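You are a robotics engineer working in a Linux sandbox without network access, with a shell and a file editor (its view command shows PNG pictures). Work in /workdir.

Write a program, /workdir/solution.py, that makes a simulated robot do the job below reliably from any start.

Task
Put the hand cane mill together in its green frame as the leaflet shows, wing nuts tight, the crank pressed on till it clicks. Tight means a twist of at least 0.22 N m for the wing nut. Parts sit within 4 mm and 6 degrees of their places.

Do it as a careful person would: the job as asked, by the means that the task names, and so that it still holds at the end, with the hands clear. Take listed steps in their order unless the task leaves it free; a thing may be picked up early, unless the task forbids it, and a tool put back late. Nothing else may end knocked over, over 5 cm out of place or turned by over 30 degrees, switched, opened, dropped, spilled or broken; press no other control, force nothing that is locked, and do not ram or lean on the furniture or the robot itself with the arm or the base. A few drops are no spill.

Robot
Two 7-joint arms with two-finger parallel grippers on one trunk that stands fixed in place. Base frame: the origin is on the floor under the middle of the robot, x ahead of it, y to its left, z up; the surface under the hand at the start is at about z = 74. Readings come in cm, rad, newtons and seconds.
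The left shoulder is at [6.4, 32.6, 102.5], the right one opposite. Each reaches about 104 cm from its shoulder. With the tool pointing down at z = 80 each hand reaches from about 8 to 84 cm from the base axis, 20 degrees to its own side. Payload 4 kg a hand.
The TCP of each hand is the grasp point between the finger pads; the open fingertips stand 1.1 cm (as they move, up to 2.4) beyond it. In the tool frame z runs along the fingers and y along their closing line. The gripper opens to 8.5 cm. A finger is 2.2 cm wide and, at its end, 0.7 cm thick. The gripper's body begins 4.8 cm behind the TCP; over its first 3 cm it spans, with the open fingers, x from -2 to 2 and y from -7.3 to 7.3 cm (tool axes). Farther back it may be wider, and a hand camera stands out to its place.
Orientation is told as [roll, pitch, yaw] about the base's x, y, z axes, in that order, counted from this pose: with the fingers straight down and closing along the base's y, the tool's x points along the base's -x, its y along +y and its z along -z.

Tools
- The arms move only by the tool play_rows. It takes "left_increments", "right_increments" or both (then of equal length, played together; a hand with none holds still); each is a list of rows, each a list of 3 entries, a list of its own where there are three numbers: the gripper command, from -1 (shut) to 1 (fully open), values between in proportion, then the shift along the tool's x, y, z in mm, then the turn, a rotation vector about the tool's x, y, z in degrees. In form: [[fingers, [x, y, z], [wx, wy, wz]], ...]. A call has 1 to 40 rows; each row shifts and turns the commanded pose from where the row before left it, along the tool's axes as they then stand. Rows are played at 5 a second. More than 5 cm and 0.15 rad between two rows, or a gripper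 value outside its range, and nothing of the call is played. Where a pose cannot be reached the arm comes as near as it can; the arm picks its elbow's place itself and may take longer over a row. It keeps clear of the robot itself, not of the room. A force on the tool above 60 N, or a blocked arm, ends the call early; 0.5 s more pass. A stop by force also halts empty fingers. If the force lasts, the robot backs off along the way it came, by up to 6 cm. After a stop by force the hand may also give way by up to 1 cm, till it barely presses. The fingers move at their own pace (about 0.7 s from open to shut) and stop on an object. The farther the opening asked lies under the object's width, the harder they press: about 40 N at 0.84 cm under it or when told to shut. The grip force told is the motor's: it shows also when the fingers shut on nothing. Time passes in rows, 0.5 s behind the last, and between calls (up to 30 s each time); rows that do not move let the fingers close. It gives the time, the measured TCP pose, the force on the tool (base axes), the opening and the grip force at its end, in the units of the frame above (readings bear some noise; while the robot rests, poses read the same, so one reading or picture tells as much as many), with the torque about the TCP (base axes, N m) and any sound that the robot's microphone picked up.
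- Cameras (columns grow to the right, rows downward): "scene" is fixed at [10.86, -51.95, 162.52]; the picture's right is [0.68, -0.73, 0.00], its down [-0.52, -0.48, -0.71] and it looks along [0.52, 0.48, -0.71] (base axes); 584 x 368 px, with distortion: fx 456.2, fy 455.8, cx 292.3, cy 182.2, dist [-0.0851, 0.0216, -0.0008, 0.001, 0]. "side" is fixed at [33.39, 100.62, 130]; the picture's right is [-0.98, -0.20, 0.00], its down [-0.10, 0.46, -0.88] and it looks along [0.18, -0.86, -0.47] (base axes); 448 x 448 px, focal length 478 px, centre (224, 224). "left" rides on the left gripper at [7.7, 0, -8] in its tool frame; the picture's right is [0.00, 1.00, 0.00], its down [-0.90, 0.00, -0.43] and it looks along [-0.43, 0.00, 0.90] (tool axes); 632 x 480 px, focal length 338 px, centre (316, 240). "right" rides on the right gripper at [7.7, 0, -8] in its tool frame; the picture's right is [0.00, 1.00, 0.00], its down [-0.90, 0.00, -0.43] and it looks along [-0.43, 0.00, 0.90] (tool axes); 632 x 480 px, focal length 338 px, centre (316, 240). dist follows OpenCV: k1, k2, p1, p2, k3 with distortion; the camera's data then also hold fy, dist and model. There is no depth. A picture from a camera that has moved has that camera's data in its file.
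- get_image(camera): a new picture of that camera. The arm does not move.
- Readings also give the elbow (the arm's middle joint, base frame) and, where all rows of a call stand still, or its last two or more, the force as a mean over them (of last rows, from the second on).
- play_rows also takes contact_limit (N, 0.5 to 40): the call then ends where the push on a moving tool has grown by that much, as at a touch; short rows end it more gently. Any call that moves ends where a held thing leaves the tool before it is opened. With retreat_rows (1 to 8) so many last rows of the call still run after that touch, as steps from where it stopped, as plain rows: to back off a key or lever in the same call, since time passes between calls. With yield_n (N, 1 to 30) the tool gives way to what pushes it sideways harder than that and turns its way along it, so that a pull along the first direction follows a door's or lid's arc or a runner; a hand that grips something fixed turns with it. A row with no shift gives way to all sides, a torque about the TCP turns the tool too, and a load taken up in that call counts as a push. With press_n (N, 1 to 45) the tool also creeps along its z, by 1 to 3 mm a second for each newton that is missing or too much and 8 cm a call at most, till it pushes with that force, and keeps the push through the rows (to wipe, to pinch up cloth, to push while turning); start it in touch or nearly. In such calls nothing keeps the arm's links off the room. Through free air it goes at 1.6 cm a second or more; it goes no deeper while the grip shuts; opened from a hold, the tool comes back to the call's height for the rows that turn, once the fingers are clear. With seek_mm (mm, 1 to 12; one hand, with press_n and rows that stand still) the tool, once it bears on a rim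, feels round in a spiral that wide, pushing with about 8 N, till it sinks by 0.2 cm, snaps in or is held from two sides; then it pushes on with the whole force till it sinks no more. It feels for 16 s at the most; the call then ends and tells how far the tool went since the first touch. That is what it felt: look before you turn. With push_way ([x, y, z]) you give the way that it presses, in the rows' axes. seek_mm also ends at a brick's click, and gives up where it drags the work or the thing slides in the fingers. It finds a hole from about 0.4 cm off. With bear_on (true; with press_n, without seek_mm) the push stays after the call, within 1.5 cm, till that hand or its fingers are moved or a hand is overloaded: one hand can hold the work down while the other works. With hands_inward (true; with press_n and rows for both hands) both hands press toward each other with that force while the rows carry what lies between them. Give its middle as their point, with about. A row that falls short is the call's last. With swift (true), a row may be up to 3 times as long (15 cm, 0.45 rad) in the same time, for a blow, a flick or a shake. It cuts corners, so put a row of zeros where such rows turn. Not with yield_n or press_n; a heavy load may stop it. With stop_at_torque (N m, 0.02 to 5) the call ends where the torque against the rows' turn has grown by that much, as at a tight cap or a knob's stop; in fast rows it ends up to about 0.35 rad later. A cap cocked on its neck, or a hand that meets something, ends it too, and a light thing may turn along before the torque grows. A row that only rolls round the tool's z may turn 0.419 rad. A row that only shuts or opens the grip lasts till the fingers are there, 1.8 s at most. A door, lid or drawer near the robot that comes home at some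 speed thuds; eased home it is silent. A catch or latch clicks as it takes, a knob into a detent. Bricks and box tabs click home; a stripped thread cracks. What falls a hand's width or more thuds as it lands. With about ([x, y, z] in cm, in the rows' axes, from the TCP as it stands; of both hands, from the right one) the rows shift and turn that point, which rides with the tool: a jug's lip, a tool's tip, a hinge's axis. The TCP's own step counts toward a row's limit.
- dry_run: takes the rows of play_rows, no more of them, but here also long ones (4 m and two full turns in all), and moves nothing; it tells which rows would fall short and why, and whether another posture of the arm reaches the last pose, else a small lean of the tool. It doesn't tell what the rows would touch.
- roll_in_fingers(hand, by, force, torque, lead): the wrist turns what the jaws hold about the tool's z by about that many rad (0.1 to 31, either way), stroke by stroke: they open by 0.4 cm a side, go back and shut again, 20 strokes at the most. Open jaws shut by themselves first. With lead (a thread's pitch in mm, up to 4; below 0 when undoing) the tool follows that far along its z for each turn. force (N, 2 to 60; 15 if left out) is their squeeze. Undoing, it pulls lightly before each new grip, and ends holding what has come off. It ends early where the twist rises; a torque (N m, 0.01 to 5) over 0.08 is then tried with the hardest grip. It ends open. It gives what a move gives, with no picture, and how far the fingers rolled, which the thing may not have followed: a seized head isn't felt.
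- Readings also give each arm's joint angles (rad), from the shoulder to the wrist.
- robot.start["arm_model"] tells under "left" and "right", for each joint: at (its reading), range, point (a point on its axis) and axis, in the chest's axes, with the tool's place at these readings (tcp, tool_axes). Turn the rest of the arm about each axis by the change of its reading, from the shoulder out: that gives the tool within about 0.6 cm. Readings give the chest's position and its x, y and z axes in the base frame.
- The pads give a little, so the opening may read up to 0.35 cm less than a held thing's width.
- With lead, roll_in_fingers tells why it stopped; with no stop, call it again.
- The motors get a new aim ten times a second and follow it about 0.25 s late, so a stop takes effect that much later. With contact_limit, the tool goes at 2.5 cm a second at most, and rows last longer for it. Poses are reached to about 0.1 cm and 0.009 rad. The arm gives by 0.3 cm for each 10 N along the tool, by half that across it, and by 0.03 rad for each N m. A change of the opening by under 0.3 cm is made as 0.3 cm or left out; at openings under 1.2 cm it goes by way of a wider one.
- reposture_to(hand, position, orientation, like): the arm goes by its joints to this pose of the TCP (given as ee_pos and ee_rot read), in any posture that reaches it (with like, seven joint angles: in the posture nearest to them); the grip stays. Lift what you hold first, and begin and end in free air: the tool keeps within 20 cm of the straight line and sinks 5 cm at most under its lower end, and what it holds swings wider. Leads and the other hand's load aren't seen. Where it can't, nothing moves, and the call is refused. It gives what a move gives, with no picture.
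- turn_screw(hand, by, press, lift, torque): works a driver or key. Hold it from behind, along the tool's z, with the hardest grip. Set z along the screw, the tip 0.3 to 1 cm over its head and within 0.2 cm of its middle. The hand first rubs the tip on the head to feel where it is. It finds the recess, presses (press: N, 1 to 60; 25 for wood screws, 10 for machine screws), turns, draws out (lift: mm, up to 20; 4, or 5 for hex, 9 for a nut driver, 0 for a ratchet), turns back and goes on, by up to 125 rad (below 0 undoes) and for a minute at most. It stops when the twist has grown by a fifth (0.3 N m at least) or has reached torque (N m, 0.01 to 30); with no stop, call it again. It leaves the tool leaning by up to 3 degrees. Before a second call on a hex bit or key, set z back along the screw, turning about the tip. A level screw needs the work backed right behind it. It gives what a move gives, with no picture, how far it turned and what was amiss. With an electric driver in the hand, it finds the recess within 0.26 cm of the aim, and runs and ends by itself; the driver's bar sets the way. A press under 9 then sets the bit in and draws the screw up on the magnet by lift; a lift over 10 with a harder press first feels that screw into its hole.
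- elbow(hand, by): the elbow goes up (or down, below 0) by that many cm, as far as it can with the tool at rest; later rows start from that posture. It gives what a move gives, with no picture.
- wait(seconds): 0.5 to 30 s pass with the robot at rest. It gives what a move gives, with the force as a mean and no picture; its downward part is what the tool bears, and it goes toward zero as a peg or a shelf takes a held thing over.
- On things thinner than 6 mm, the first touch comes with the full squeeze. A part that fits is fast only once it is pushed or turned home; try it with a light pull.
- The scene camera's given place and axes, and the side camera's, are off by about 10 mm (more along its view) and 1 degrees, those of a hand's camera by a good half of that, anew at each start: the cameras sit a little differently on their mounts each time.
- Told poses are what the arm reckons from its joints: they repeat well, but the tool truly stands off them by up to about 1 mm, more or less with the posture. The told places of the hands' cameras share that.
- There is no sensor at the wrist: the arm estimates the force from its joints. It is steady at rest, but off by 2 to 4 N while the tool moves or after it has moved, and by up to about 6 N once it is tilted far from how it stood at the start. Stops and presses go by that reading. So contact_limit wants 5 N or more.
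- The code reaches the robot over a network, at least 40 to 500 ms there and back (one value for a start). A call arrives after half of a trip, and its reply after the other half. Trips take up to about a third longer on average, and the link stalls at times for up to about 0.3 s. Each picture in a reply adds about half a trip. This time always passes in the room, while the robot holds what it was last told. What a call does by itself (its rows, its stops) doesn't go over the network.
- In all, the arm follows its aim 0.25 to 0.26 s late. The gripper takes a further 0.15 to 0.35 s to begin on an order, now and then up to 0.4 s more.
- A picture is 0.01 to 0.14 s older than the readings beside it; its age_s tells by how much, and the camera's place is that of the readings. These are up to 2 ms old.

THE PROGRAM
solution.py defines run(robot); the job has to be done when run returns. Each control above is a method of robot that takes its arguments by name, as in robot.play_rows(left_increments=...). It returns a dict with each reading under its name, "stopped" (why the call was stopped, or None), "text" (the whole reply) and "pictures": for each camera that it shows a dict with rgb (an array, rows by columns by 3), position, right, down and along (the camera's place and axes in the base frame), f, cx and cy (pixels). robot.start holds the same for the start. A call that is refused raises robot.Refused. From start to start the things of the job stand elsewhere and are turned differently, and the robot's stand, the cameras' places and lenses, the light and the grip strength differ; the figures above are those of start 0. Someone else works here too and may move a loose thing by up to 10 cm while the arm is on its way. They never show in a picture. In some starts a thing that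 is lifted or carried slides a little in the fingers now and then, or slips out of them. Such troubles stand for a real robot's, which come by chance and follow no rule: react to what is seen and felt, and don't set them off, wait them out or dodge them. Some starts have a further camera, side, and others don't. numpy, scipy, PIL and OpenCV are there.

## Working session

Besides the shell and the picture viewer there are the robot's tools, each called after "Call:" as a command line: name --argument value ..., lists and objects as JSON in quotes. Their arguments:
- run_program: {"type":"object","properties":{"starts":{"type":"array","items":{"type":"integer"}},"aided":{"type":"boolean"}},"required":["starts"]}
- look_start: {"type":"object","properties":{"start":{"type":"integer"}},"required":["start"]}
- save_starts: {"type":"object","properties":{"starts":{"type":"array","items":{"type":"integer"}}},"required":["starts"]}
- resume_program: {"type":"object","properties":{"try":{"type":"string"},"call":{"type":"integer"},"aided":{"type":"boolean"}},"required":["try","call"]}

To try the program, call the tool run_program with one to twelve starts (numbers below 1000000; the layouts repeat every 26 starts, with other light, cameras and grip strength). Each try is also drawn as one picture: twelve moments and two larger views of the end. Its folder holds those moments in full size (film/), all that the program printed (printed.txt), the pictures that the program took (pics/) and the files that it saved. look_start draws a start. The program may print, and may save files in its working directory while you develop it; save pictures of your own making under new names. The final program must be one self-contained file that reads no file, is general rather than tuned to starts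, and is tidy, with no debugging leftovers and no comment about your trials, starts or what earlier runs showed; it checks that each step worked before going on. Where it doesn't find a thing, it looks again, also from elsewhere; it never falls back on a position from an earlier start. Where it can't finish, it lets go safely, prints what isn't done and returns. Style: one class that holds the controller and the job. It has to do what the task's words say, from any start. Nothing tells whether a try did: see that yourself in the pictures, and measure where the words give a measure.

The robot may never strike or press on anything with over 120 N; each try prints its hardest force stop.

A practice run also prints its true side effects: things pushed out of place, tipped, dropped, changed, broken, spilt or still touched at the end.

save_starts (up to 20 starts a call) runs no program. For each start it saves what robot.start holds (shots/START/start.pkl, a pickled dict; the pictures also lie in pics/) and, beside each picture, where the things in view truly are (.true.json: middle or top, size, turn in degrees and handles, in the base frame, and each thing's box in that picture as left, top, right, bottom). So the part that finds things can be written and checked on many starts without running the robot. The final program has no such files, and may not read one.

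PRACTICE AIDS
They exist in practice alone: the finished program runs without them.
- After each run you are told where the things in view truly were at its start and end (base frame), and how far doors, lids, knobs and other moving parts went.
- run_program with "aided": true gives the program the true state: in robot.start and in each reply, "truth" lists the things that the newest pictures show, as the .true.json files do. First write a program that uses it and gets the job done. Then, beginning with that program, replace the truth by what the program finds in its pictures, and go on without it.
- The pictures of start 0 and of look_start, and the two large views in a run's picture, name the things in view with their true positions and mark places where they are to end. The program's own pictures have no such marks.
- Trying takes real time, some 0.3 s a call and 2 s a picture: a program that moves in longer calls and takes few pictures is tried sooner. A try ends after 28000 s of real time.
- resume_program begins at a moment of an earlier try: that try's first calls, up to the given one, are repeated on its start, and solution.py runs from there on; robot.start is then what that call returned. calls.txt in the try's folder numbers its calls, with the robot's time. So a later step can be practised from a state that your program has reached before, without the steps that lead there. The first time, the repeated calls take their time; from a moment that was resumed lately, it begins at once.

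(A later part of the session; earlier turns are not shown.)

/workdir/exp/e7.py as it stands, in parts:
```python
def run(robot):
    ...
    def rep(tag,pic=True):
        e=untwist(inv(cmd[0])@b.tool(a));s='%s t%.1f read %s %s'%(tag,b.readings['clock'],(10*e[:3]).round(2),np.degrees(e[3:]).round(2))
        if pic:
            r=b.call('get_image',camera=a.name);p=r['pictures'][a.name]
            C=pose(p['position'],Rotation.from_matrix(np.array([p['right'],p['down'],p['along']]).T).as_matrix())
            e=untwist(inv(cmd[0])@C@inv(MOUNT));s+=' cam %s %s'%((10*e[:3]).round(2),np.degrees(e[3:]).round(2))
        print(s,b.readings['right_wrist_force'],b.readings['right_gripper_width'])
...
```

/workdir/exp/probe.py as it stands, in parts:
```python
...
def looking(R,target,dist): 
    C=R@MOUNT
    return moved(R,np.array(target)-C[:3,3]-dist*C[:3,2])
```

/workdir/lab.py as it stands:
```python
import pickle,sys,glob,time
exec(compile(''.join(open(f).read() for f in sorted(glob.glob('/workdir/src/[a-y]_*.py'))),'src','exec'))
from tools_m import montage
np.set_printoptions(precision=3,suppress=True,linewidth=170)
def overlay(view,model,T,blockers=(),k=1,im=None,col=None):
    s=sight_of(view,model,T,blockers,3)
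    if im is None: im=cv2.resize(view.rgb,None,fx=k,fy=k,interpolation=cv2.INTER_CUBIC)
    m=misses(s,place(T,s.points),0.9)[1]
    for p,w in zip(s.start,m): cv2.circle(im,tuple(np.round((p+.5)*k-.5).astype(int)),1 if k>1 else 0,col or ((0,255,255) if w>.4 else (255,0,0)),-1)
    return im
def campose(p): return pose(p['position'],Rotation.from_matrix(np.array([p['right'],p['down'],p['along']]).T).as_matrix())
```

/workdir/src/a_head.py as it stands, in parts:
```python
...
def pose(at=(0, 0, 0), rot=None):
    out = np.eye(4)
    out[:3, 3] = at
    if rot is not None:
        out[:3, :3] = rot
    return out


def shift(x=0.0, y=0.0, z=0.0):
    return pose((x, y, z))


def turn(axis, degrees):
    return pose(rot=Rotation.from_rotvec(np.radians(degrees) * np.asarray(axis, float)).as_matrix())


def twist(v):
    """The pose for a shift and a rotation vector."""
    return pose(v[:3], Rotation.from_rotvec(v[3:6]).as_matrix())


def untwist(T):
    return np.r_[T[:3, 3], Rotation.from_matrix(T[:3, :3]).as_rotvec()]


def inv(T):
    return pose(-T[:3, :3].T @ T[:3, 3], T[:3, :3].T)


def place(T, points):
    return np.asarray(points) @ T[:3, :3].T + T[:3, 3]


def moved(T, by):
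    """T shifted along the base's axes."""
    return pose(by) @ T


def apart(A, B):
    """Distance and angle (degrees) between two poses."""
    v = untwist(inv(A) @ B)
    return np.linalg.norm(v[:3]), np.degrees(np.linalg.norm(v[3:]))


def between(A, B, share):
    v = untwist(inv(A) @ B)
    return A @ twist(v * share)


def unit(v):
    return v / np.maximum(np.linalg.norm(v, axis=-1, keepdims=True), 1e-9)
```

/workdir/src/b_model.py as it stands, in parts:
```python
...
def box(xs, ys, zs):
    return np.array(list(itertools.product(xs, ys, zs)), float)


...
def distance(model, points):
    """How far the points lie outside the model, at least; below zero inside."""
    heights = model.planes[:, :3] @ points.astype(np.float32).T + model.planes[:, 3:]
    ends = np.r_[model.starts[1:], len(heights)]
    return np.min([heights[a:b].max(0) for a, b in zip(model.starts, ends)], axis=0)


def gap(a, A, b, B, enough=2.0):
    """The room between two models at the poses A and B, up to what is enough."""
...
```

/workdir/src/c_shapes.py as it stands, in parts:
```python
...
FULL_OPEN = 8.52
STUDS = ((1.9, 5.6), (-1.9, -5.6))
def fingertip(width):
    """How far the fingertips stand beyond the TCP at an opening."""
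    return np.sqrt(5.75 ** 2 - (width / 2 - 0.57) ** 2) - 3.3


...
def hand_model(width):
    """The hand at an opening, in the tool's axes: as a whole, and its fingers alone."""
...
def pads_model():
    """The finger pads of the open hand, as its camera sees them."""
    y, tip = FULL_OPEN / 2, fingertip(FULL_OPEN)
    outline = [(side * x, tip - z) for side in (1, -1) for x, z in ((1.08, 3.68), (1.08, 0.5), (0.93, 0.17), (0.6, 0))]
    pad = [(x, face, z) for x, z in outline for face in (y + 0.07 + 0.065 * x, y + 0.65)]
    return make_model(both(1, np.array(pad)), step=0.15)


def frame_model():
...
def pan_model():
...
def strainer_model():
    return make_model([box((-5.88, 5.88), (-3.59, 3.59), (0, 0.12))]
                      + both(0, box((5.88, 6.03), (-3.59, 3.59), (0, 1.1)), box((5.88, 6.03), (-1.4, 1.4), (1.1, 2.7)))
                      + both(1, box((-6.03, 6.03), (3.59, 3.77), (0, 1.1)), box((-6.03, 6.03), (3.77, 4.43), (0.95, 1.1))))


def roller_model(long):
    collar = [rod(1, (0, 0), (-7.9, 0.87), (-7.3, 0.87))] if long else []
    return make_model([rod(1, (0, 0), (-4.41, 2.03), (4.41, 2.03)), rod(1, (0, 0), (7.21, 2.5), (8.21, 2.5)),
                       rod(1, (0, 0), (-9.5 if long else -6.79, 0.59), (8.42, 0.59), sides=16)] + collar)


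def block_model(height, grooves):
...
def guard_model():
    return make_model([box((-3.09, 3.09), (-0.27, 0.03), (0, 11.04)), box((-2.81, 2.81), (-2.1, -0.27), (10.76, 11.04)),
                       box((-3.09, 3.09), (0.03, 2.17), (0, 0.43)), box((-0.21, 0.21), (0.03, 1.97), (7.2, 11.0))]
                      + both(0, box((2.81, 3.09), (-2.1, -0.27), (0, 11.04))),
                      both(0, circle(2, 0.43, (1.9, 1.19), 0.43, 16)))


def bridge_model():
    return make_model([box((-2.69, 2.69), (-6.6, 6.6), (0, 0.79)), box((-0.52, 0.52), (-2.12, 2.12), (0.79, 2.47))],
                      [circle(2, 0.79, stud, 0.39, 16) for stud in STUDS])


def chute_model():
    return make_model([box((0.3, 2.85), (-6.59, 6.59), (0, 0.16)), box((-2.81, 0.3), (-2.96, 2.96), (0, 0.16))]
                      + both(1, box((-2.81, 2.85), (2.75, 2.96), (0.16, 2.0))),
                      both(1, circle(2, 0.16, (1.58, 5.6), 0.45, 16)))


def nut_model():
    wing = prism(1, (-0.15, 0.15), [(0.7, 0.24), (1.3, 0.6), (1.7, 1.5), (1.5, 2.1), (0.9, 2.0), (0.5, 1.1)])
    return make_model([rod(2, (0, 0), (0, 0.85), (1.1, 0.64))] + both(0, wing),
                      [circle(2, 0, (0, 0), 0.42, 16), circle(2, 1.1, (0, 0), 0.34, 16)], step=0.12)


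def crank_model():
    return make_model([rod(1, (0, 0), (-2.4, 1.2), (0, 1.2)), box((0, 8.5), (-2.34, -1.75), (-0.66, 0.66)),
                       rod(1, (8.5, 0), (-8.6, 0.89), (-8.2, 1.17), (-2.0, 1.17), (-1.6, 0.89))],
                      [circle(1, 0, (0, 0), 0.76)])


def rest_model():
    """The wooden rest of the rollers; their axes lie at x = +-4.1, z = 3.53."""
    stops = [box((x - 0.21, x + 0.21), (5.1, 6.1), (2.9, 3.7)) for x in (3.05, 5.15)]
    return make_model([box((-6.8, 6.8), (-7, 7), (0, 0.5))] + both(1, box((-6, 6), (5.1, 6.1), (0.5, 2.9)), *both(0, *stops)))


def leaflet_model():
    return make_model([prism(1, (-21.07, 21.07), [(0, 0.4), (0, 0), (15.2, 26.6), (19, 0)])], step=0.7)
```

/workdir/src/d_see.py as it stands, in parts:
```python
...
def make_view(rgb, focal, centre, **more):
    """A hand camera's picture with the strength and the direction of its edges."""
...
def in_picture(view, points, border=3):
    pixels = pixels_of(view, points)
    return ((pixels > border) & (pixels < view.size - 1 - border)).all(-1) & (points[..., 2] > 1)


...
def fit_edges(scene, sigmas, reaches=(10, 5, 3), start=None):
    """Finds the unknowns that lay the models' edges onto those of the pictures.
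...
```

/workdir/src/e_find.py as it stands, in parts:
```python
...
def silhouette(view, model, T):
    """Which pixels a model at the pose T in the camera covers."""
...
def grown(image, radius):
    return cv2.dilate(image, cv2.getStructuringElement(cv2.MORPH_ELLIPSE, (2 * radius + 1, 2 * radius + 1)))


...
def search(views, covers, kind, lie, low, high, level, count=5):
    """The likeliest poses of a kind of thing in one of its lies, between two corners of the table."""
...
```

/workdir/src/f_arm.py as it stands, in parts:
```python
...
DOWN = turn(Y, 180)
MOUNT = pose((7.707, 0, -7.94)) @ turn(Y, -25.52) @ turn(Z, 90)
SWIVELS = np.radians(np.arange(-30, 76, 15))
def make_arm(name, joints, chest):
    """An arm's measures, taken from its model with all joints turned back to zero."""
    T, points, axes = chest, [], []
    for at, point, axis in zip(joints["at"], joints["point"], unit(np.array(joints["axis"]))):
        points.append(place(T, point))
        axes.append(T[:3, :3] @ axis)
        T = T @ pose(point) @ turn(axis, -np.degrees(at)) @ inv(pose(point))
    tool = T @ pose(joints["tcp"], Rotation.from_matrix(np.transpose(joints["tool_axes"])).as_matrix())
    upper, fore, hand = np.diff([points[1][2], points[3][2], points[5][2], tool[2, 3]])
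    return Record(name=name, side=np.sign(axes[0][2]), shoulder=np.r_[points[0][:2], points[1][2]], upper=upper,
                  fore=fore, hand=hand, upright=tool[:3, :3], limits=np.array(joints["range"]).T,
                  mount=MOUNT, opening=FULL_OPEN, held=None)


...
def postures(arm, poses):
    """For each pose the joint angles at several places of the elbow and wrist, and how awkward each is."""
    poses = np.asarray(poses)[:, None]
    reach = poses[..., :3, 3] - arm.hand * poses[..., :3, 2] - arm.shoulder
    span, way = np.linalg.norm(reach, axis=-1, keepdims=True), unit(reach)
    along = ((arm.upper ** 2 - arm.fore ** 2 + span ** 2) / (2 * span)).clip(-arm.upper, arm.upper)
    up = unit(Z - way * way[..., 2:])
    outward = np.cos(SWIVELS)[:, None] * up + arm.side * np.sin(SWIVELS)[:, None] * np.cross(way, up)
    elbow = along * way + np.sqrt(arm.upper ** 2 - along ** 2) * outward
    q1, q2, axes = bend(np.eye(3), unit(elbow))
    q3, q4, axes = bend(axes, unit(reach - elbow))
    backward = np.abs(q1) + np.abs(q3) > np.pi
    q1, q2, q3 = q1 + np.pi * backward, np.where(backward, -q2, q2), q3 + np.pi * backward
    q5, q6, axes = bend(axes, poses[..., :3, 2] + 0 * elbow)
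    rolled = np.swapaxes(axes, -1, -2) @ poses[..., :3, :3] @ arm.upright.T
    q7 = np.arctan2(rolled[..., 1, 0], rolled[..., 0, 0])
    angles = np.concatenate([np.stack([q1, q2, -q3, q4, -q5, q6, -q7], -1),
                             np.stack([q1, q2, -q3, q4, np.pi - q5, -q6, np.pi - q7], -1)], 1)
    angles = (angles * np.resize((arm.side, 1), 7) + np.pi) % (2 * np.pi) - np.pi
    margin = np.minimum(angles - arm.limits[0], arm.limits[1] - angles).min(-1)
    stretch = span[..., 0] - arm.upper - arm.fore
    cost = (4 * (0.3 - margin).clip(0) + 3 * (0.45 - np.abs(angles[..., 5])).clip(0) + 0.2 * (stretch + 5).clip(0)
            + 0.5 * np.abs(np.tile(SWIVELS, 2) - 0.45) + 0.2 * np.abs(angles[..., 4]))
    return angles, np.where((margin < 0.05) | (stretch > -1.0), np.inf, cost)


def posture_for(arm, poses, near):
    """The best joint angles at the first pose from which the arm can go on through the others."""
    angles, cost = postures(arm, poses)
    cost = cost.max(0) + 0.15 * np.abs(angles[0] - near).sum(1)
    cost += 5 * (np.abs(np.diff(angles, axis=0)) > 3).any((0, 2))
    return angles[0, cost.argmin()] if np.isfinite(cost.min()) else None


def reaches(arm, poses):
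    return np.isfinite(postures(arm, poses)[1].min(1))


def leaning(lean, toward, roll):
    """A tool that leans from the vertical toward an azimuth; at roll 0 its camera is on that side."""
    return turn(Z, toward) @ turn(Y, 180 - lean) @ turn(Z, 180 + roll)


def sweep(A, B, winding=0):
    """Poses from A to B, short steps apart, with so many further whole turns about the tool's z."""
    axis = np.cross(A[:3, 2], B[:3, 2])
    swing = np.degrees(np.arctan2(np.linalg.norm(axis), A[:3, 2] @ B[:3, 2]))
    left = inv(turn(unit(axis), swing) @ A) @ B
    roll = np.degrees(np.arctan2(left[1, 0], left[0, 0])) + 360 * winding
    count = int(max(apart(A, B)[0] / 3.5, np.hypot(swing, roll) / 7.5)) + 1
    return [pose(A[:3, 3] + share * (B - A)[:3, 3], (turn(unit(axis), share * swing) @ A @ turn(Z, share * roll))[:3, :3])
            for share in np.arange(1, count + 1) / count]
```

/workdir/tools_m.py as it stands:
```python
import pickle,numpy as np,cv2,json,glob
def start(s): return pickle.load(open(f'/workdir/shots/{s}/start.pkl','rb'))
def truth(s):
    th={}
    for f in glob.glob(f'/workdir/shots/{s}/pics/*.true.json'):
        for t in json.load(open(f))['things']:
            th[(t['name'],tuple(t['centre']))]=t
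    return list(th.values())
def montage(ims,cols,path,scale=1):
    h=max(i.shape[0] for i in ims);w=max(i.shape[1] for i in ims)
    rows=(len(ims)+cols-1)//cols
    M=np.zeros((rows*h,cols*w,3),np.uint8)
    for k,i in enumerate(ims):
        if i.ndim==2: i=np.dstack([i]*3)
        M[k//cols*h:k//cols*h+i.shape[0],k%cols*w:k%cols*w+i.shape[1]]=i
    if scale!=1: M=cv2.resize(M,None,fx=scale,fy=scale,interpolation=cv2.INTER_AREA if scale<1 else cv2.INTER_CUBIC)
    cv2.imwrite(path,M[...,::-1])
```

```bash
cd /workdir && python - <<'E'
s=open('src/f_arm.py').read()
s=s.replace('''                  mount=MOUNT, opening=FULL_OPEN, held=None)''','''                  mount=MOUNT, opening=FULL_OPEN, held=None, grip=None, parked=False)''')
a=s.index("    cost = (4 *");b=s.index("def posture_for")
s=s[:a]+'''    cramped = (16 - reach[..., 0]).clip(0)
    cost = (4 * (0.3 - margin).clip(0) + 3 * (0.45 - np.abs(angles[..., 5])).clip(0) + 0.05 * (stretch + 6).clip(0) ** 2
            + 0.5 * np.abs(np.tile(SWIVELS, 2) - 0.45) + 0.3 * np.abs(angles[..., 4]) + 0.1 * cramped
            + 0.5 * (angles[..., 5] < 0) + 0.5 * (np.abs(angles[..., 6]) - 2).clip(0))
    return angles, np.where((margin < 0.05) | (stretch > -0.3), np.inf, cost)


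'''+s[b:]
a=s.index("def posture_for");b=s.index("def reaches")
s=s[:a]+'''def posture_for(arm, T):
    """The most comfortable joint angles at a pose."""
    angles, cost = postures(arm, [T])
    return angles[0, cost.argmin()]


'''+s[b:]
a=s.index("def sweep")
s=s[:a]+'''def looking(tool, target, distance):
    """The tool, shifted so that its camera looks at the target from a distance."""
    camera = tool @ MOUNT
    return moved(tool, target - camera[:3, 3] - distance * camera[:3, 2])


def drawn_in(arm, T):
    """T, brought toward the shoulder at its height till it is well within reach."""
    reach = T[:3, 3] - arm.hand * T[:3, 2] - arm.shoulder
    allowed = np.sqrt(max((arm.upper + arm.fore - 2) ** 2 - reach[2] ** 2, 0))
    return moved(T, np.r_[unit(reach[:2]) * min(allowed - np.linalg.norm(reach[:2]), 0), 0])


def sweep(A, B, winding=0, pace=None):
    """Poses from A to B, with so many further whole turns about the tool's z.

    They lie a pace apart; with no pace they are set for a brisk move that starts and ends softly.
    """
    axis = np.cross(A[:3, 2], B[:3, 2])
    swing = np.degrees(np.arctan2(np.linalg.norm(axis), A[:3, 2] @ B[:3, 2]))
    left = inv(turn(unit(axis), swing) @ A) @ B
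    roll = np.degrees(np.arctan2(left[1, 0], left[0, 0])) + 360 * winding
    length = apart(A, B)[0]
    count = int(max(length / pace if pace else max(length / 3, length ** 0.5), np.hypot(swing, roll) / 5.4)) + 1
    shares = np.arange(1, count + 1) / count
    return [pose(A[:3, 3] + share * (B - A)[:3, 3], (turn(unit(axis), share * swing) @ A @ turn(Z, share * roll))[:3, :3])
            for share in (shares if pace else shares ** 2 * (3 - 2 * shares))]


def through(poses, pace=None):
    return [T for A, B in zip(poses, poses[1:]) for T in sweep(A, B, 0, pace)]


def rows_for(start, poses, opening):
    steps = [untwist(inv(A) @ B) for A, B in zip([start] + poses, poses)]
    return [[2 * opening / FULL_OPEN - 1, (10 * step[:3]).tolist(), np.degrees(step[3:]).tolist()] for step in steps]
'''
open('src/f_arm.py','w').write(s)
E
cat > src/g_kinds.py <<'E'


# ---------------------------------------------------------------- the things, their grips and their places

UPRIGHT, HALF_TURN = np.eye(4), turn(Z, 180)
SLACK, RELEASE = 1.2, 0.7


def make_lie(model, rest, period=360, height=None, steady=True):
    """A way to lie on the table; it looks the same after turning by the period."""
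    corners = place(rest, model.corners)
    middle = (corners.min(0) + corners.max(0)) / 2
    return Record(pose=shift(-middle[0], -middle[1], height or -corners[:, 2].min()) @ rest, period=period,
                  steady=steady, table=None)


def make_kinds():
    """All kinds of things, the large ones first.

    A lie is (rest, period, height, steady). Twins are the turns that leave a thing as it is. A pinch is
    (a point between the pads, their closing line, their opening, how far the tips pass the point, its cost).
    """
    def kind(name, model, lies, twins=(), pinches=(), count=1, wobble=0.004):
        return Record(name=name, model=model, lies=[make_lie(model, *lie) for lie in lies], twins=[UPRIGHT, *twins],
                      pinches=pinches, count=count, wobble=wobble, grasps=None)

    def roller(name, long):
        return kind(name, roller_model(long), [(UPRIGHT, 360, 3.53, False), (turn(X, 2.3), 360, None, False)],
                    [turn(Y, angle) for angle in (-30, -15, 15, 30)],
                    [((0, y, 0), X, 4.06, 1.0, 0.3 * abs(y - 0.8)) for y in (-0.7, 0.8, 2.0)])

    def block(name, height, grooves):
        lies = [(UPRIGHT, 180), (turn(X, 90),), (turn(Y, 90),), (turn(X, 180), 180)]
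        pinches = [((0, 0, height - 0.6), Y, 2.1, depth, cost) for depth, cost in ((0.6, 0), (0.25, 0.3))]
        pinches += [((0, 0, z), axis, width, 0.55, 0.6) for axis, width in ((X, 3.0), (Y, 2.1)) for z in (height / 2, 0.8)]
        return kind(name, block_model(height, grooves), lies[:5 - grooves], [HALF_TURN], pinches, 2)

    kinds = [
        kind("frame", frame_model(), [(UPRIGHT,)]), kind("leaflet", leaflet_model(), [(UPRIGHT,)]),
        roller("long roller", True), roller("short roller", False), kind("roller rest", rest_model(), [(UPRIGHT, 180)]),
        kind("juice pan", pan_model(), [(UPRIGHT, 180), (turn(X, 90),), (turn(X, 180), 180)], [HALF_TURN],
             [((6.41, 0, 2.0), X, 0.14, 0.9, 0), ((0, 4.11, 2.0), Y, 0.14, 0.9, 0)]),
        kind("pulp strainer", strainer_model(), [(UPRIGHT, 180), (turn(X, 180), 180, None, False)], [HALF_TURN],
             [((5.955, 0, 2.0), X, 0.15, 0.55, 0)]),
        kind("gear guard", guard_model(), [(UPRIGHT,), (turn(X, 90),), (turn(X, -91),), (turn(Y, 90),), (turn(Y, -90),)], [],
             [((0, 1.35, 9.9), X, 0.42, 1.0, 0.3), ((0, -1.0, 10.0), X, 6.18, 1.0, 0), ((0, -1.0, 7.0), X, 6.18, 0.7, 0.5)]),
        kind("top bridge", bridge_model(), [(UPRIGHT, 180), (turn(X, 180), 180, None, False)], [HALF_TURN],
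             [((0, 0, 1.8), X, 1.04, 0.7, 0), ((0, 0, 0.5), X, 5.38, 0.3, 0.8)]),
        kind("feed chute", chute_model(), [(UPRIGHT,), (turn(X, 180),)], [],
             [((-1.3, 0, 1.2), Y, 5.92, 0.8, 0), ((-1.3, 0, 1.2), Y, 5.92, 0.35, 0.3)]
             + [((-1.3, y, 1.3), Y, 0.21, 0.6, 0.8) for y in (2.855, -2.855)]),
        kind("crank", crank_model(), [(UPRIGHT,), (turn(X, 180),)], [],
             [((0, -0.5, 0), X, 2.4, 0.8, 0), ((3.2, -2.05, 0), Y, 0.6, 0.7, 1.0), ((8.5, -5, 0), X, 2.34, 0.8, 1.5)]),
        block("tall block", 4.68, 2), block("short block", 3.22, 1),
        kind("wing nut", nut_model(), [(turn(X, 100),), (UPRIGHT, 180), (turn(X, 180), 180)], [HALF_TURN],
             [((0, 0, 1.7), Y, 0.3, 0.4, 0)] + [((0, 0, z), X, 3.4, depth, 0.2) for z, depth in ((1.4, 0.3), (1.0, -0.1))],
             2, 0.12)]
    return {kind.name: kind for kind in kinds}


def make_steps():
    """The leaflet's steps: a part, its seats in the frame with their costs, and the way in, as shifts from the seat."""
    def step(name, at, *entry, turns=((UPRIGHT, 0),)):
        return Record(name=name, seats=[(pose(at) @ T, cost) for T, cost in turns], entry=np.array(entry, float))

    sides = (5.6, -5.6)
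    return [step("juice pan", (-1.2, 0, 0.9), (0, 0, 17), (0, 0, 1.0)),
            step("pulp strainer", (-1.2, 0, 3.07), (-7.5, 0, 9), (-7.5, 0, 2.2), (0, 0, 1.4)),
            step("short roller", (0, 0, 8.41), (0, 0, 10), (0, 0, 2.6)),
            *[step("tall block", (0, y, 8.41), (0, 0, 10.5), (0, 0, 8.3)) for y in sides],
            step("long roller", (0, 0, 13.09), (0, 0, 5.5), (0, 0, 2.6)),
            *[step("short block", (0, y, 13.09), (0, 0, 5.8), (0, 0, 3.6)) for y in sides],
            step("gear guard", (0, 9.0, 5.02), (0, 4, 4), (0, 0, 2.3)),
            step("top bridge", (0, 0, 16.4), (0, 0, 3.6), (0, 0, 2.4)),
            *[step("wing nut", (*stud, 17.2), (0, 0, 2.8), (0, 0, 1.6)) for stud in STUDS],
            step("feed chute", (-5.78, 0, 9.9), (-3, 0, 4), (0, 0, 1.9)),
            step("crank", (0, -7.9, 13.09), (0, -5, 0), (0, -1.9, 0),
                 turns=[(turn(Y, angle), abs(angle - 90) / 90) for angle in (90, 45, 135, 0, 180)])]


def grasps_of(kind):
    """All ways to hold a kind of thing: the tool in the thing's axes, the opening and a cost."""
    if kind.grasps is None:
        found = {}
        for (at, axis, width, depth, cost), angle, flip in itertools.product(kind.pinches, range(0, 360, 15), (0, 180)):
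            tool = (pose(at, np.c_[np.cross(axis, -Z), axis, -Z]) @ turn(Y, angle) @ turn(Z, flip)
                    @ shift(z=depth - fingertip(width)))
            if all(gap(hand_model(round(width + more, 2)).whole, tool @ shift(z=-back), kind.model, UPRIGHT, 0.2) > least
                   for more, back, least in ((0.1, 0, 0.02), (SLACK, 0, 0.1), (SLACK, 1.5, 0.1), (SLACK, 3, 0.1))):
                for twin in kind.twins:
                    found[tuple((twin @ tool).round(2).ravel() + 0.0)] = Record(tool=twin @ tool, width=width, cost=cost)
        kind.grasps = list(found.values())
    return kind.grasps


def cheapest_chain(costs, ends):
    """The cheapest way to hand a thing on from stop 0 to one of the ends.

    costs[stop, hold] is what a hold costs at a stop. Returns its cost and its legs as (from, hold, to).
    """
    arrive, layers = np.r_[0, np.full(len(costs) - 1, np.inf)], []
    for _ in range(4):
        taking = arrive[:, None] + costs
        putting = taking.min(0) + costs + 2.5
        arrive = putting.min(1)
        layers.append((taking.argmin(0), putting.argmin(1), arrive))
    total, depth, stop = min((layer[2][end], depth, end) for depth, layer in enumerate(layers) for end in ends)
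    legs = []
    for sources, holds, _ in layers[depth::-1]:
        legs.insert(0, (sources[holds[stop]], holds[stop], stop))
        stop = legs[0][0]
    return total, legs
E
python - <<'E'
from lab import *
t=time.time();K=make_kinds();print(time.time()-t)
for k in K.values():
    t=time.time();g=grasps_of(k);print(k.name,len(g),'%.1f'%(time.time()-t),[ (w,sum(x.width==w for x in g)) for w in sorted({x.width for x in g})])
E
```

```text
0.18221521377563477
frame 0 0.0 []
leaflet 0 0.0 []
long roller 440 0.2 [(4.06, 440)]
short roller 440 0.1 [(4.06, 440)]
roller rest 0 0.0 []
juice pan 56 0.1 [(0.14, 56)]
pulp strainer 36 0.1 [(0.15, 36)]
gear guard 75 0.2 [(0.42, 4), (6.18, 71)]
top bridge 38 0.1 [(1.04, 2), (5.38, 36)]
feed chute 86 0.2 [(0.21, 12), (5.92, 74)]
crank 72 0.3 [(0.6, 24), (2.34, 38), (2.4, 10)]
tall block 288 0.4 [(2.1, 192), (3.0, 96)]
short block 288 0.2 [(2.1, 192), (3.0, 96)]
wing nut 100 0.2 [(0.3, 6), (3.4, 94)]
```

```bash
cd /workdir && python - <<'E'
s=open('src/g_kinds.py').read()
a=s.index("        found = {}\n");b=s.index("        kind.grasps = list")
s=s[:a]+'''        found = {}
        for (at, axis, width, depth, cost), angle, flip in itertools.product(kind.pinches, range(0, 360, 15), (0, 180)):
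            aim = pose(at, np.c_[np.cross(axis, -Z), axis, -Z]) @ turn(Y, angle) @ turn(Z, flip)
            for less in np.arange(0, max(depth, 0.1), 0.2):
                tool = aim @ shift(z=depth - less - fingertip(width))
                if all(gap(hand_model(round(width + more, 2)).whole, tool @ shift(z=-back), kind.model, UPRIGHT, 0.2) > least
                       for more, back, least in ((0.1, 0, 0.02), (SLACK, 0, 0.1), (SLACK, 1.5, 0.1), (SLACK, 3, 0.1))):
                    found.update({tuple((twin @ tool).round(2).ravel() + 0.0):
                                  Record(tool=twin @ tool, width=width, cost=cost + less) for twin in kind.twins})
                    break
'''+s[b:]
open('src/g_kinds.py','w').write(s)
E
cat > src/h_move.py <<'E'


# ---------------------------------------------------------------- the robot at work

TABLE_LOW, TABLE_HIGH = (28, -66), (102, 62)
LIFT = np.array([(0, 0, 2.0)])


class MillAssembler:
    """Controls the robot and does the job. A step that goes wrong raises a RuntimeError and is tried again."""

    def __init__(self, robot):
        self.robot = robot
        chest = pose(robot.start["chest position"], np.transpose(robot.start["chest axes"]))
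        self.arms = [make_arm(name, robot.start["arm_model"][name], chest) for name in ("left", "right")]
        self.kinds = make_kinds()
        self.things, self.frame, self.level = [], None, 74.0
        self.take_readings(robot.start)

    # ------------------------------------------------------------ moving

    def call(self, name, **arguments):
        reply = getattr(self.robot, name)(**arguments)
        self.take_readings(reply)
        return reply

    def take_readings(self, reply):
        for arm in self.arms:
            if arm.name + "_ee_pos" in reply:
                rot = Rotation.from_euler("xyz", reply[arm.name + "_ee_rot"]).as_matrix()
                self.set_tool(arm, pose(reply[arm.name + "_ee_pos"], rot) @ DOWN)
                arm.width, arm.torque = reply[arm.name + "_gripper_width"], np.array(reply[arm.name + "_wrist_torque"])

    @staticmethod
    def set_tool(arm, T):
        arm.at = T
        if arm.held:
            arm.held.pose = T @ inv(arm.grip.tool)

    def play(self, arm, poses, **options):
        """Takes the tool through the poses; tells whether nothing stopped it."""
        rows = rows_for(arm.at, poses, arm.opening)
        return not any(self.call("play_rows", **{arm.name + "_increments": rows[first:first + 40]}, **options)["stopped"]
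                       for first in range(0, len(rows), 40))

    def glide(self, arm, *poses):
        """Moves straight from pose to pose, through free air."""
        if not self.play(arm, through([arm.at, *poses])):
            raise RuntimeError("the hand was stopped on its way")

    def feel(self, arm, *poses, force=7, pace=0.5):
        """Moves straight from pose to pose till it touches; tells whether it touched nothing."""
        return self.play(arm, through([arm.at, *poses], pace), contact_limit=force)

    def set_fingers(self, arm, opening):
        if opening != arm.opening:
            arm.opening = opening
            self.play(arm, [arm.at])

    def room(self, T, width, held=None, grip=None, apart_from=None, enough=1.5):
        """How far a hand at T, and what it holds, stay from the table and from the other things."""
        bodies = [(hand_model(round(width, 1)).whole, T)] + ([(held.kind.model, T @ inv(grip))] if held else [])
        others = [thing for thing in self.things if thing is not held and thing is not apart_from]
        for model, at in bodies:
            enough = min(enough, place(at, model.corners)[:, 2].min() - self.level)
            for thing in others:
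                enough = gap(model, at, thing.kind.model, thing.pose, enough) if enough > 0 else enough
        return enough

    def room_for(self, arm, T):
        if arm.held:
            return self.room(T, arm.grip.width, arm.held, arm.grip.tool)
        return self.room(T, arm.opening)

    def routes(self, arm, target):
        """Clear ways to the target within the arm's reach, the short ones first."""
        ends = [(T, self.room_for(arm, T)) for T in (arm.at, target)]

        def clear(T):
            needed = min(1.4, *(0.7 * room - 0.05 + 0.12 * np.dot(apart(T, end), (1, 0.1)) for end, room in ends))
            return self.room_for(arm, T) >= needed

        top = max(arm.at[2, 3], target[2, 3])
        for rise in (None, 0, 3, 6, 10, 15, 20, 26):
            first, last = (T if rise is None or top + rise - T[2, 3] < 1 else drawn_in(arm, moved(T, (top + rise - T[2, 3]) * Z))
                           for T, _ in ends)
            ways = [sweep(first, last, winding) for winding in (0, 1, -1)]
            for way in sorted(ways, key=lambda way: (unwinds(arm, [first] + way), len(way)))[:2]:
                path = ([] if first is arm.at else sweep(arm.at, first)) + way + ([] if last is target else sweep(last, target))
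                if not reaches(arm, path[1:]).all() or not all(clear(T) for T in path[::4] + path):
                    break
                yield path

    def follow_route(self, arm, target):
        """Goes to the target by a route that the arm's joints allow; tells whether there was one."""
        for path in itertools.islice(self.routes(arm, target), 4):
            rows = rows_for(arm.at, path[::-(len(path) // 30 + 1)][::-1], arm.opening)
            if "short" not in self.robot.dry_run(**{arm.name + "_increments": rows})["text"]:
                if not self.play(arm, path):
                    raise RuntimeError("the hand was stopped on its way")
                return True
        return False

    def reposture(self, arm, T):
        self.call("reposture_to", hand=arm.name, position=T[:3, 3].tolist(), like=posture_for(arm, T).tolist(),
                  orientation=Rotation.from_matrix((T @ DOWN)[:3, :3]).as_euler("xyz").tolist())

    def travel(self, arm, target):
        """Takes the hand to the target, with the other one out of the way."""
        for other in self.arms:
            if other is not arm and not other.parked:
                self.park(other)
        arm.parked = False
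        if not self.follow_route(arm, target):
            aloft = (46, -36 * arm.side, self.level + 36)
            self.follow_route(arm, drawn_in(arm, pose(aloft, arm.at[:3, :3])))
            if arm.at[2, 3] > self.level + 33:
                self.reposture(arm, drawn_in(arm, pose(aloft, target[:3, :3])))
            if not self.follow_route(arm, target):
                raise RuntimeError("there is no clear way for the hand")

    def park(self, arm):
        arm.parked = True
        T = moved(leaning(15, -20 * arm.side, 0), (44, -48 * arm.side, self.level + 28))
        if not self.follow_route(arm, T):
            self.follow_route(arm, drawn_in(arm, pose(T[:3, 3], arm.at[:3, :3])))
E
cat >> src/f_arm.py <<'E'


def unwinds(arm, poses):
    """Whether the last joint would have to pass its end on the way through the poses."""
    return bool((np.abs(np.diff(postures(arm, poses)[0][:, len(SWIVELS) // 2, 6])) > np.pi).any())
E
cat > src/i_sight.py <<'E'

    # ------------------------------------------------------------ seeing

    def look(self, arm):
        picture = self.call("get_image", camera=arm.name)["pictures"][arm.name]
        axes = Rotation.from_matrix(np.transpose([picture["right"], picture["down"], picture["along"]]))
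        self.set_tool(arm, pose(picture["position"], axes.as_matrix()) @ inv(MOUNT))
        return make_view(picture["rgb"], picture["f"], (picture["cx"], picture["cy"]), tool=arm.at,
                         camera=arm.at @ arm.mount, fingers=hand_model(round(max(arm.width, 0), 1)).fingers)

    def look_from(self, arm, T):
        self.travel(arm, T)
        return self.look(arm)

    def blockers(self, view, thing):
        """What may hide a thing in a picture."""
        back = inv(view.camera)
        return [(view.fingers, back @ view.tool, 0.1)] + [(other.kind.model, back @ other.pose, 0.03)
                                                          for other in self.things if other is not thing]

    def cover(self, view, thing):
        """The pixels that show the fingers or other things."""
        return grown(np.max([silhouette(view, model, T) for model, T, _ in self.blockers(view, thing)], axis=0), 3) > 0

    def refit(self, thing, T, views, axes, sigmas, reaches):
        """The pose near T that suits the pictures best, and the share of the edges that they bear out.

        The sigmas tell how far the thing may be shifted along the axes and turned about them.
        """
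        sights = [(view, inv(view.camera) @ axes, self.blockers(view, thing)) for view in views]
        base = inv(axes) @ T
        x, support = fit_edges(lambda x: [(view, thing.kind.model, seen @ twist(x) @ base, blockers)
                                          for view, seen, blockers in sights], sigmas, reaches)
        return Record(pose=axes @ twist(x) @ base, support=support[:, 0].sum() / (support[:, 1].sum() + 60))

    def best_match(self, thing, views, low, high, lies, known=(), count=4):
        """The best of the known poses and of those that a search of the table turns up."""
        kind, covers = thing.kind, [self.cover(view, thing) for view in views]
        best = Record(pose=thing.pose, support=0)
        for T in [*known, *(T for lie in lies for T in search(views, covers, kind, lie, low, high, self.level, count))]:
            middle = place(T, kind.model.middle)
            seeing = [view for view in views if in_picture(view, place(inv(view.camera), middle), -10)]
            if seeing:
                nearest = min(np.linalg.norm(view.camera[:3, 3] - middle) for view in seeing)
                reaches = (7, 4, 3) if nearest > 26 else (14, 7, 4, 3)
                match = self.refit(thing, T, seeing, pose(middle), [1, 1, 0.03, kind.wobble, kind.wobble, 0.2], reaches)
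                best = match if match.support > best.support else best
        return best

    def calibrate(self, arm, views):
        """Finds the camera's true place on the hand, from pictures of the frame and of the finger pads."""
        pads, start = pads_model(), self.frame.pose

        def scene(x):
            back = inv(MOUNT @ twist(x[:6]))
            entries = [(view, self.frame.kind.model, back @ inv(view.tool) @ start @ twist(x[6:]), [(view.fingers, back, 0.15)])
                       for view in views]
            return entries + [(view, pads, back, []) for view in views[:3] * with_pads]

        x = np.r_[untwist(inv(MOUNT) @ arm.mount), np.zeros(6)]
        for with_pads, reaches in ((False, (24, 16, 12, 8, 5)), (True, (12, 8, 5, 3))):
            x, support = fit_edges(scene, [0.7] * 3 + [0.012] * 3 + [1, 1, 0.5, 0.001, 0.001, 0.05], reaches, x)
        if support[:, 0].sum() < 0.45 * support[:, 1].sum():
            raise RuntimeError("the frame isn't seen well")
        arm.mount, self.frame.pose = MOUNT @ twist(x[:6]), start @ twist(x[6:])
        for view in views:
            view.camera = view.tool @ arm.mount

    def survey(self):
        """Calibrates both cameras and finds everything on the table."""
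        def overhead(arm, x, y):
            return looking(leaning(25, 0, 0), (x, -y * arm.side, self.level), 38)

        for arm in self.arms:
            self.reposture(arm, overhead(arm, 46, 38))
            arm.parked = True
        views, places = [], []
        for arm in self.arms:
            own = [self.look(arm)] + [self.look_from(arm, overhead(arm, x, y)) for x, y in ((76, 40), (76, 12), (50, 8))]
            if not self.frame:
                self.frame = Record(kind=self.kinds["frame"], pose=None, fitted=True)
                self.frame.pose = self.best_match(self.frame, own[2:], (50, -25), (80, 25), self.frame.kind.lies).pose
                self.things.append(self.frame)
            middle = place(self.frame.pose, 9 * Z)
            for lean, toward, roll in ((55, 20, 0), (25, 30, 90), (25, 10, -90)):
                own.append(self.look_from(arm, looking(leaning(lean, toward * arm.side, roll * arm.side), middle, 29)))
            self.calibrate(arm, own)
            views, places = views + own, places + [self.frame.pose]
        self.frame.pose = between(*places, 0.5)
        self.level = self.frame.pose[2, 3]
        for kind in list(self.kinds.values())[1:]:
            for _ in range(kind.count):
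                thing = Record(kind=kind, pose=None, fitted=False)
                thing.pose = self.best_match(thing, views, TABLE_LOW, TABLE_HIGH, kind.lies[:1]).pose
                self.things.append(thing)

    def check_place(self, thing, views, span=2.5, lies=None):
        """Looks for a thing near its known place; tells whether the pictures bear it out."""
        middle = place(thing.pose, thing.kind.model.middle)[:2]
        match = self.best_match(thing, views, middle - span, middle + span, lies or [lie_of(thing)], [thing.pose], 3)
        if match.support > SURE:
            thing.pose = match.pose
        return match.support > SURE

    def viewpoints(self, arm, spot):
        """Clear poses within reach from which the camera sees a spot of the table from different sides."""
        bearing = np.degrees(np.arctan2(*(spot - arm.shoulder)[1::-1]))
        for roll in (0, 70, -70):
            poses = (looking(leaning(lean, bearing, roll), spot, distance) for lean in (25, 40, 55) for distance in (29, 35))
            yield from itertools.islice((T for T in poses if reaches(arm, [T])[0] and self.room(T, FULL_OPEN, enough=4) >= 4), 1)

    def find_again(self, thing):
        """Searches for a thing that isn't where it was: first round that place, then all over the table."""
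        last = place(thing.pose, thing.kind.model.middle)
        spots = [(x, y) for x in (46, 64, 82) for y in (-48, -24, 0, 24, 48)]
        for x, y in [last[:2]] + sorted(spots, key=lambda spot: np.linalg.norm(spot - last[:2])):
            arm = self.arms[int(y < 0)]
            self.set_fingers(arm, FULL_OPEN)
            views = []
            for T in self.viewpoints(arm, np.array([x, y, self.level])):
                views.append(self.look_from(arm, T))
                match = self.best_match(thing, views, (x - 15, y - 15), (x + 15, y + 15), thing.kind.lies)
                if match.support > SURE and len(views) > 1:
                    thing.pose = match.pose
                    return
                if match.support < 0.7 * SURE and len(views) > 1:
                    break
        raise LookupError(f"the {thing.kind.name} can't be found")

    def check_grip(self, arm, view):
        """Measures how the held thing sits in the fingers."""
        thing, axes = arm.held, view.tool @ shift(z=1.5)
        sigmas = [0.4, 0.06, 0.4, 0.02, 0.15, 0.03]
        best = self.refit(thing, thing.pose, [view], axes, sigmas, (12, 6, 3))
        if best.support < 0.6:
            for x, z, angle in itertools.product((0, -0.6, 0.6), (0, 0.7), (0, -12, 12)):
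                guess = axes @ shift(x, 0, z) @ turn(Y, angle) @ inv(axes) @ thing.pose
                match = self.refit(thing, guess, [view], axes, sigmas, (16, 8, 4, 3))
                best = match if match.support > best.support + 0.04 else best
        if best.support < 0.3:
            raise RuntimeError(f"the {thing.kind.name} isn't seen in the fingers")
        thing.pose, arm.grip.tool = best.pose, inv(best.pose) @ view.tool

    def frame_seen(self, view, near):
        """The frame's pose as this picture shows it, most exactly near a point."""
        return self.refit(self.frame, self.frame.pose, [view], pose(near), [0.12] * 3 + [0.003] * 3, (7, 4, 3)).pose
E
cat >> src/g_kinds.py <<'E'


def lie_of(thing):
    return max(thing.kind.lies, key=lambda lie: lie.pose[2, :3] @ thing.pose[2, :3] - abs(lie.pose[2, 3] + 74 - thing.pose[2, 3]) / 20)
E
sed -i 's/^LIFT = .*/&\nSURE = 0.45/' src/h_move.py
cat > src/j_plan.py <<'E'

    # ------------------------------------------------------------ planning

    def free_spots(self, thing):
        """Free places on the table to put a thing down: near where it is, and where one hand or both work well."""
        grid = box(np.arange(38, 82, 3), np.arange(-51, 52, 3), (self.level,))
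        columns = grid[:, None] + np.outer((0.3, 3, 6), Z)
        free = np.min([distance(other.kind.model, place(inv(other.pose), columns.reshape(-1, 3))).reshape(-1, 3).min(1)
                       for other in self.things if other is not thing], axis=0) - thing.kind.model.radius
        crowded = 4 * (7 - free).clip(0) + 1000 * (free < 1.5)
        wishes = [thing.pose[:2, 3], (46, -14), (46, 14), (58, -32), (58, 32)]
        return grid[list({np.argmin(np.linalg.norm(grid[:, :2] - wish, axis=1) + crowded) for wish in wishes})]

    def stops_for(self, thing, step):
        """Where a thing is now, its seats, and places to put it down for a new grip."""
        def stop(T, entry, cost, seat=None):
            return Record(pose=T, path=[moved(T, by) for by in entry] + [T], cost=cost, seat=seat)

        frame = self.frame.pose
        seats = [stop(frame @ seat @ twin, step.entry @ frame[:3, :3].T, cost, seat @ twin)
                 for seat, cost in step.seats for twin in thing.kind.twins]
        rests = [stop(pose(spot) @ turn(Z, yaw) @ lie.pose, LIFT, 0.01 * np.linalg.norm(spot - thing.pose[:3, 3]) + 0.4 * bool(k))
                 for spot in self.free_spots(thing) for k, lie in enumerate(thing.kind.lies) if lie.steady
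                 for yaw in range(0, lie.period, 30)]
        if thing.source is not None:
            rests.append(stop(thing.source, LIFT, 0.5))
        return [stop(thing.pose, LIFT, 0)] + seats + rests, range(1, len(seats) + 1)

    def hold_costs(self, stops, grasps, step):
        """What each grasp by each arm costs at each stop, judged by reach and by the room above the table."""
        grips, widths = np.array([grasp.tool for grasp in grasps]), np.array([grasp.width for grasp in grasps])
        tools, hovers = (np.array([stop.path[k] for stop in stops])[:, None] @ grips for k in (-1, 0))
        lean = np.degrees(np.arccos(-tools[..., 2, 2].clip(-1, 1)))
        possible = lean < 66
        for width in set(widths):
            corners = hand_model(round(width, 1)).whole.corners
            corners = corners[ConvexHull(corners).vertices]
            rows = tools[:, widths == width, 2]
            possible[:, widths == width] &= (rows[..., :3] @ corners.T).min(-1) + rows[..., 3] > self.level + 0.08
        if step.name == "wing nut":
            possible[[stop.seat is not None for stop in stops]] &= (grips[:, 2, 2] < -0.99) & (widths < 1)
        costs = np.full((len(stops), 2, len(grasps)), np.inf)
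        for k, arm in enumerate(self.arms):
            costs[:, k][possible] = np.maximum(*(postures(arm, T[possible])[1].min(1) for T in (tools, hovers)))
        costs += (0.012 * lean + np.add.outer([stop.cost for stop in stops], [0.5 * grasp.cost for grasp in grasps]))[:, None]
        return costs.reshape(len(stops), -1)

    def crowding(self, thing, stop, arm, grasp):
        """The cost of what stands in the hand's way at a stop."""
        tool = stop.pose @ grasp.tool
        opening = grasp.width + (SLACK if stop.seat is None else RELEASE)
        way_in = through([T @ grasp.tool for T in stop.path], 1.5) + [stop.path[0] @ grasp.tool]
        way_out = [tool @ shift(z=-back) for back in (0, 2, 4)]
        if not reaches(arm, way_in + way_out).all():
            return np.inf
        room = 1.0
        for T, width in [(T, opening) for T in way_out] + [(T, grasp.width) for T in way_in]:
            room = self.room(T, width, apart_from=thing, enough=room) if room > 0.05 else room
        return np.inf if room <= 0.05 else 0.25 * (1 - room) / (room + 0.1)

    def plan(self, thing, step):
        """The next leg of a thing's way to its seat: the arm, its grasp and where to take the thing."""
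        stops, ends = self.stops_for(thing, step)
        holder = next((arm for arm in self.arms if arm.held is thing), None)
        grasps = grasps_of(thing.kind) + ([holder.grip] if holder else [])
        holds = list(itertools.product(self.arms, grasps))
        costs = self.hold_costs(stops, grasps, step)
        checked = np.zeros(costs.shape, bool)
        if holder:
            costs[0], checked[0] = [0 if arm is holder and grasp is holder.grip else np.inf for arm, grasp in holds], True
        while True:
            total, legs = cheapest_chain(costs, ends)
            if not np.isfinite(total):
                raise RuntimeError(f"no grip takes the {thing.kind.name} to its place")
            unchecked = {(stop, hold) for start, hold, end in legs for stop in (start, end) if not checked[stop, hold]}
            if not unchecked:
                arm, grasp = holds[legs[0][1]]
                return Record(arm=arm, grasp=grasp, stop=stops[legs[0][2]], cost=total, legs=len(legs))
            for stop, hold in unchecked:
                costs[stop, hold] += self.crowding(thing, stops[stop], *holds[hold])
                checked[stop, hold] = True
E
sed -i 's/thing = Record(kind=kind, pose=None, fitted=False)/thing = Record(kind=kind, pose=None, fitted=False, source=None)/' src/i_sight.py
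cat > plantest.py <<'E'
from lab import *
from tools_m import start,truth
NAMES={'juice pan':'juice pan','pulp strainer':'pulp strainer','short roller':'short roller','long roller':'long roller','tall bearing block':'tall block','short bearing block':'short block','gear guard':'gear guard','top bridge':'top bridge','feed chute':'feed chute','wing nut':'wing nut','mill crank':'crank','roller rest':'roller rest'}
def true_things(K,tr):
    out=[]
    for t in tr:
        if t['name'] not in NAMES: continue
        k=K[NAMES[t['name']]];yaw=t['yaw']+{'crank':0,'wing nut':0,'short roller':180,'long roller':180}.get(k.name,90)
        if 'roller' in k.name: yaw=(yaw+90)%180-90
        if any(o.kind is k and np.hypot(*(place(o.pose,k.model.middle)[:2]-t['centre'][:2]))<1 for o in out): continue
        out.append(Record(kind=k,pose=shift(*t['centre'][:2],74)@turn(Z,yaw)@k.lies[0].pose,fitted=False,source=None))
    return out
def setup(s,yc):
    m=MillAssembler(Record(start=start(s)))
    m.frame=Record(kind=m.kinds['frame'],pose=shift(64,yc,74),fitted=True)
    m.things=[m.frame,Record(kind=m.kinds['leaflet'],pose=shift(86,yc+8,74),fitted=True)]+true_things(m.kinds,truth(s))
    return m
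def describe(T):
    z=T[:3,2];return 'lean%.0f@%.0f cam%.0f'%(np.degrees(np.arccos(-z[2].clip(-1,1))),np.degrees(np.arctan2(z[1],z[0])),np.degrees(np.arctan2(T[1,0],T[0,0])))
if __name__=='__main__':
  for a in sys.argv[1:]:
    s,yc=map(int,a.split(':'));m=setup(s,yc);print('start',s,len(m.things))
    for step in make_steps():
        c=[t for t in m.things if t.kind.name==step.name and not t.fitted]
        if not c: print(step.name,'missing');continue
        th=c[0];t=time.time();out='%-13s %s'%(step.name,th.pose[:2,3].round())
        try:
            for i in range(4):
                leg=m.plan(th,step)
                out+=' | %s w%.1f c%.1f %s -> %s'%(leg.arm.name[0],leg.grasp.width,leg.cost,describe(th.pose@leg.grasp.tool),describe(leg.stop.pose@leg.grasp.tool))
                th.pose=leg.stop.pose
                if leg.stop.seat is not None: break
                out+=' %s'%th.pose[:2,3].round()
        except RuntimeError as e: out+=' FAIL %s'%e;th.pose=m.frame.pose@step.seats[0][0]
        th.fitted=True
        print(out,'%.1fs'%(time.time()-t))
E
python plantest.py 2:-5 16:-10
```

```text
start 2 16
juice pan     [72. 13.] | l w0.1 c3.0 lean0@0 cam-99 -> lean0@0 cam-90 0.4s
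pulp strainer [74. 29.] | l w0.1 c3.1 lean0@0 cam-69 -> lean0@0 cam-90 0.2s
short roller  [59. 26.] | l w4.1 c3.5 lean0@0 cam100 -> lean15@0 cam90 0.6s
tall block    [ 36. -17.] | r w2.1 c3.4 lean15@118 cam118 -> lean15@-0 cam-0 1.1s
tall block    [ 55. -42.] | r w2.1 c3.1 lean0@0 cam58 -> lean0@0 cam0 0.3s
long roller   [51. 25.] | l w4.1 c3.1 lean15@-80 cam-80 -> lean15@-90 cam-90 0.4s
short block   [ 42. -45.] FAIL no grip takes the short block to its place 2.7s
short block   [ 46. -11.] | r w2.1 c3.5 lean0@0 cam137 -> lean0@0 cam0 0.6s
gear guard    [ 75. -16.] | r w6.2 c7.5 lean0@0 cam-77 -> lean0@0 cam90 1.0s
top bridge    [ 39. -27.] | r w1.0 c3.2 lean0@0 cam22 -> lean0@0 cam90 0.3s
wing nut      [54. -9.] FAIL no grip takes the wing nut to its place 0.3s
wing nut      [ 58. -29.] FAIL no grip takes the wing nut to its place 0.1s
feed chute    [ 89. -49.] | r w5.9 c4.6 lean30@-9 cam-9 -> lean30@0 cam0 0.8s
crank         [ 64. -35.] | r w2.3 c6.0 lean0@0 cam92 -> lean0@0 cam90 0.6s
start 16 16
juice pan     [71.  7.] | l w0.1 c3.7 lean0@0 cam1 -> lean0@0 cam90 0.4s
pulp strainer [80. 30.] | l w0.1 c4.1 lean15@19 cam19 -> lean15@-90 cam-90 0.2s
short roller  [60. 16.] | r w4.1 c3.5 lean15@-3 cam87 -> lean0@180 cam90 0.6s
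tall block    [46. -4.] | r w2.1 c3.5 lean0@0 cam-14 -> lean0@0 cam0 0.9s
tall block    [ 46. -49.] | r w2.1 c3.1 lean0@0 cam6 -> lean0@0 cam0 0.4s
long roller   [52. 17.] | r w4.1 c3.0 lean0@0 cam87 -> lean0@0 cam90 0.4s
short block   [ 73. -22.] FAIL no grip takes the short block to its place 2.8s
short block   [ 42. -25.] | r w2.1 c3.5 lean0@0 cam83 -> lean0@0 cam0 0.5s
gear guard    [ 92. -51.] | r w6.2 c8.6 lean45@4 cam4 -> lean45@60 cam60 [ 41. -51.] | r w6.2 c3.6 lean15@-120 cam60 -> lean15@90 cam-90 0.9s
top bridge    [ 69. -36.] | r w1.0 c2.9 lean0@0 cam95 -> lean0@0 cam90 0.2s
wing nut      [ 53. -22.] FAIL no grip takes the wing nut to its place 0.3s
wing nut      [ 61. -26.] FAIL no grip takes the wing nut to its place 0.2s
feed chute    [ 81. -39.] | r w5.9 c3.8 lean15@-21 cam-21 -> lean15@0 cam0 0.5s
crank         [ 56. -48.] | r w2.3 c5.8 lean0@0 cam87 -> lean0@0 cam90 0.4s
```

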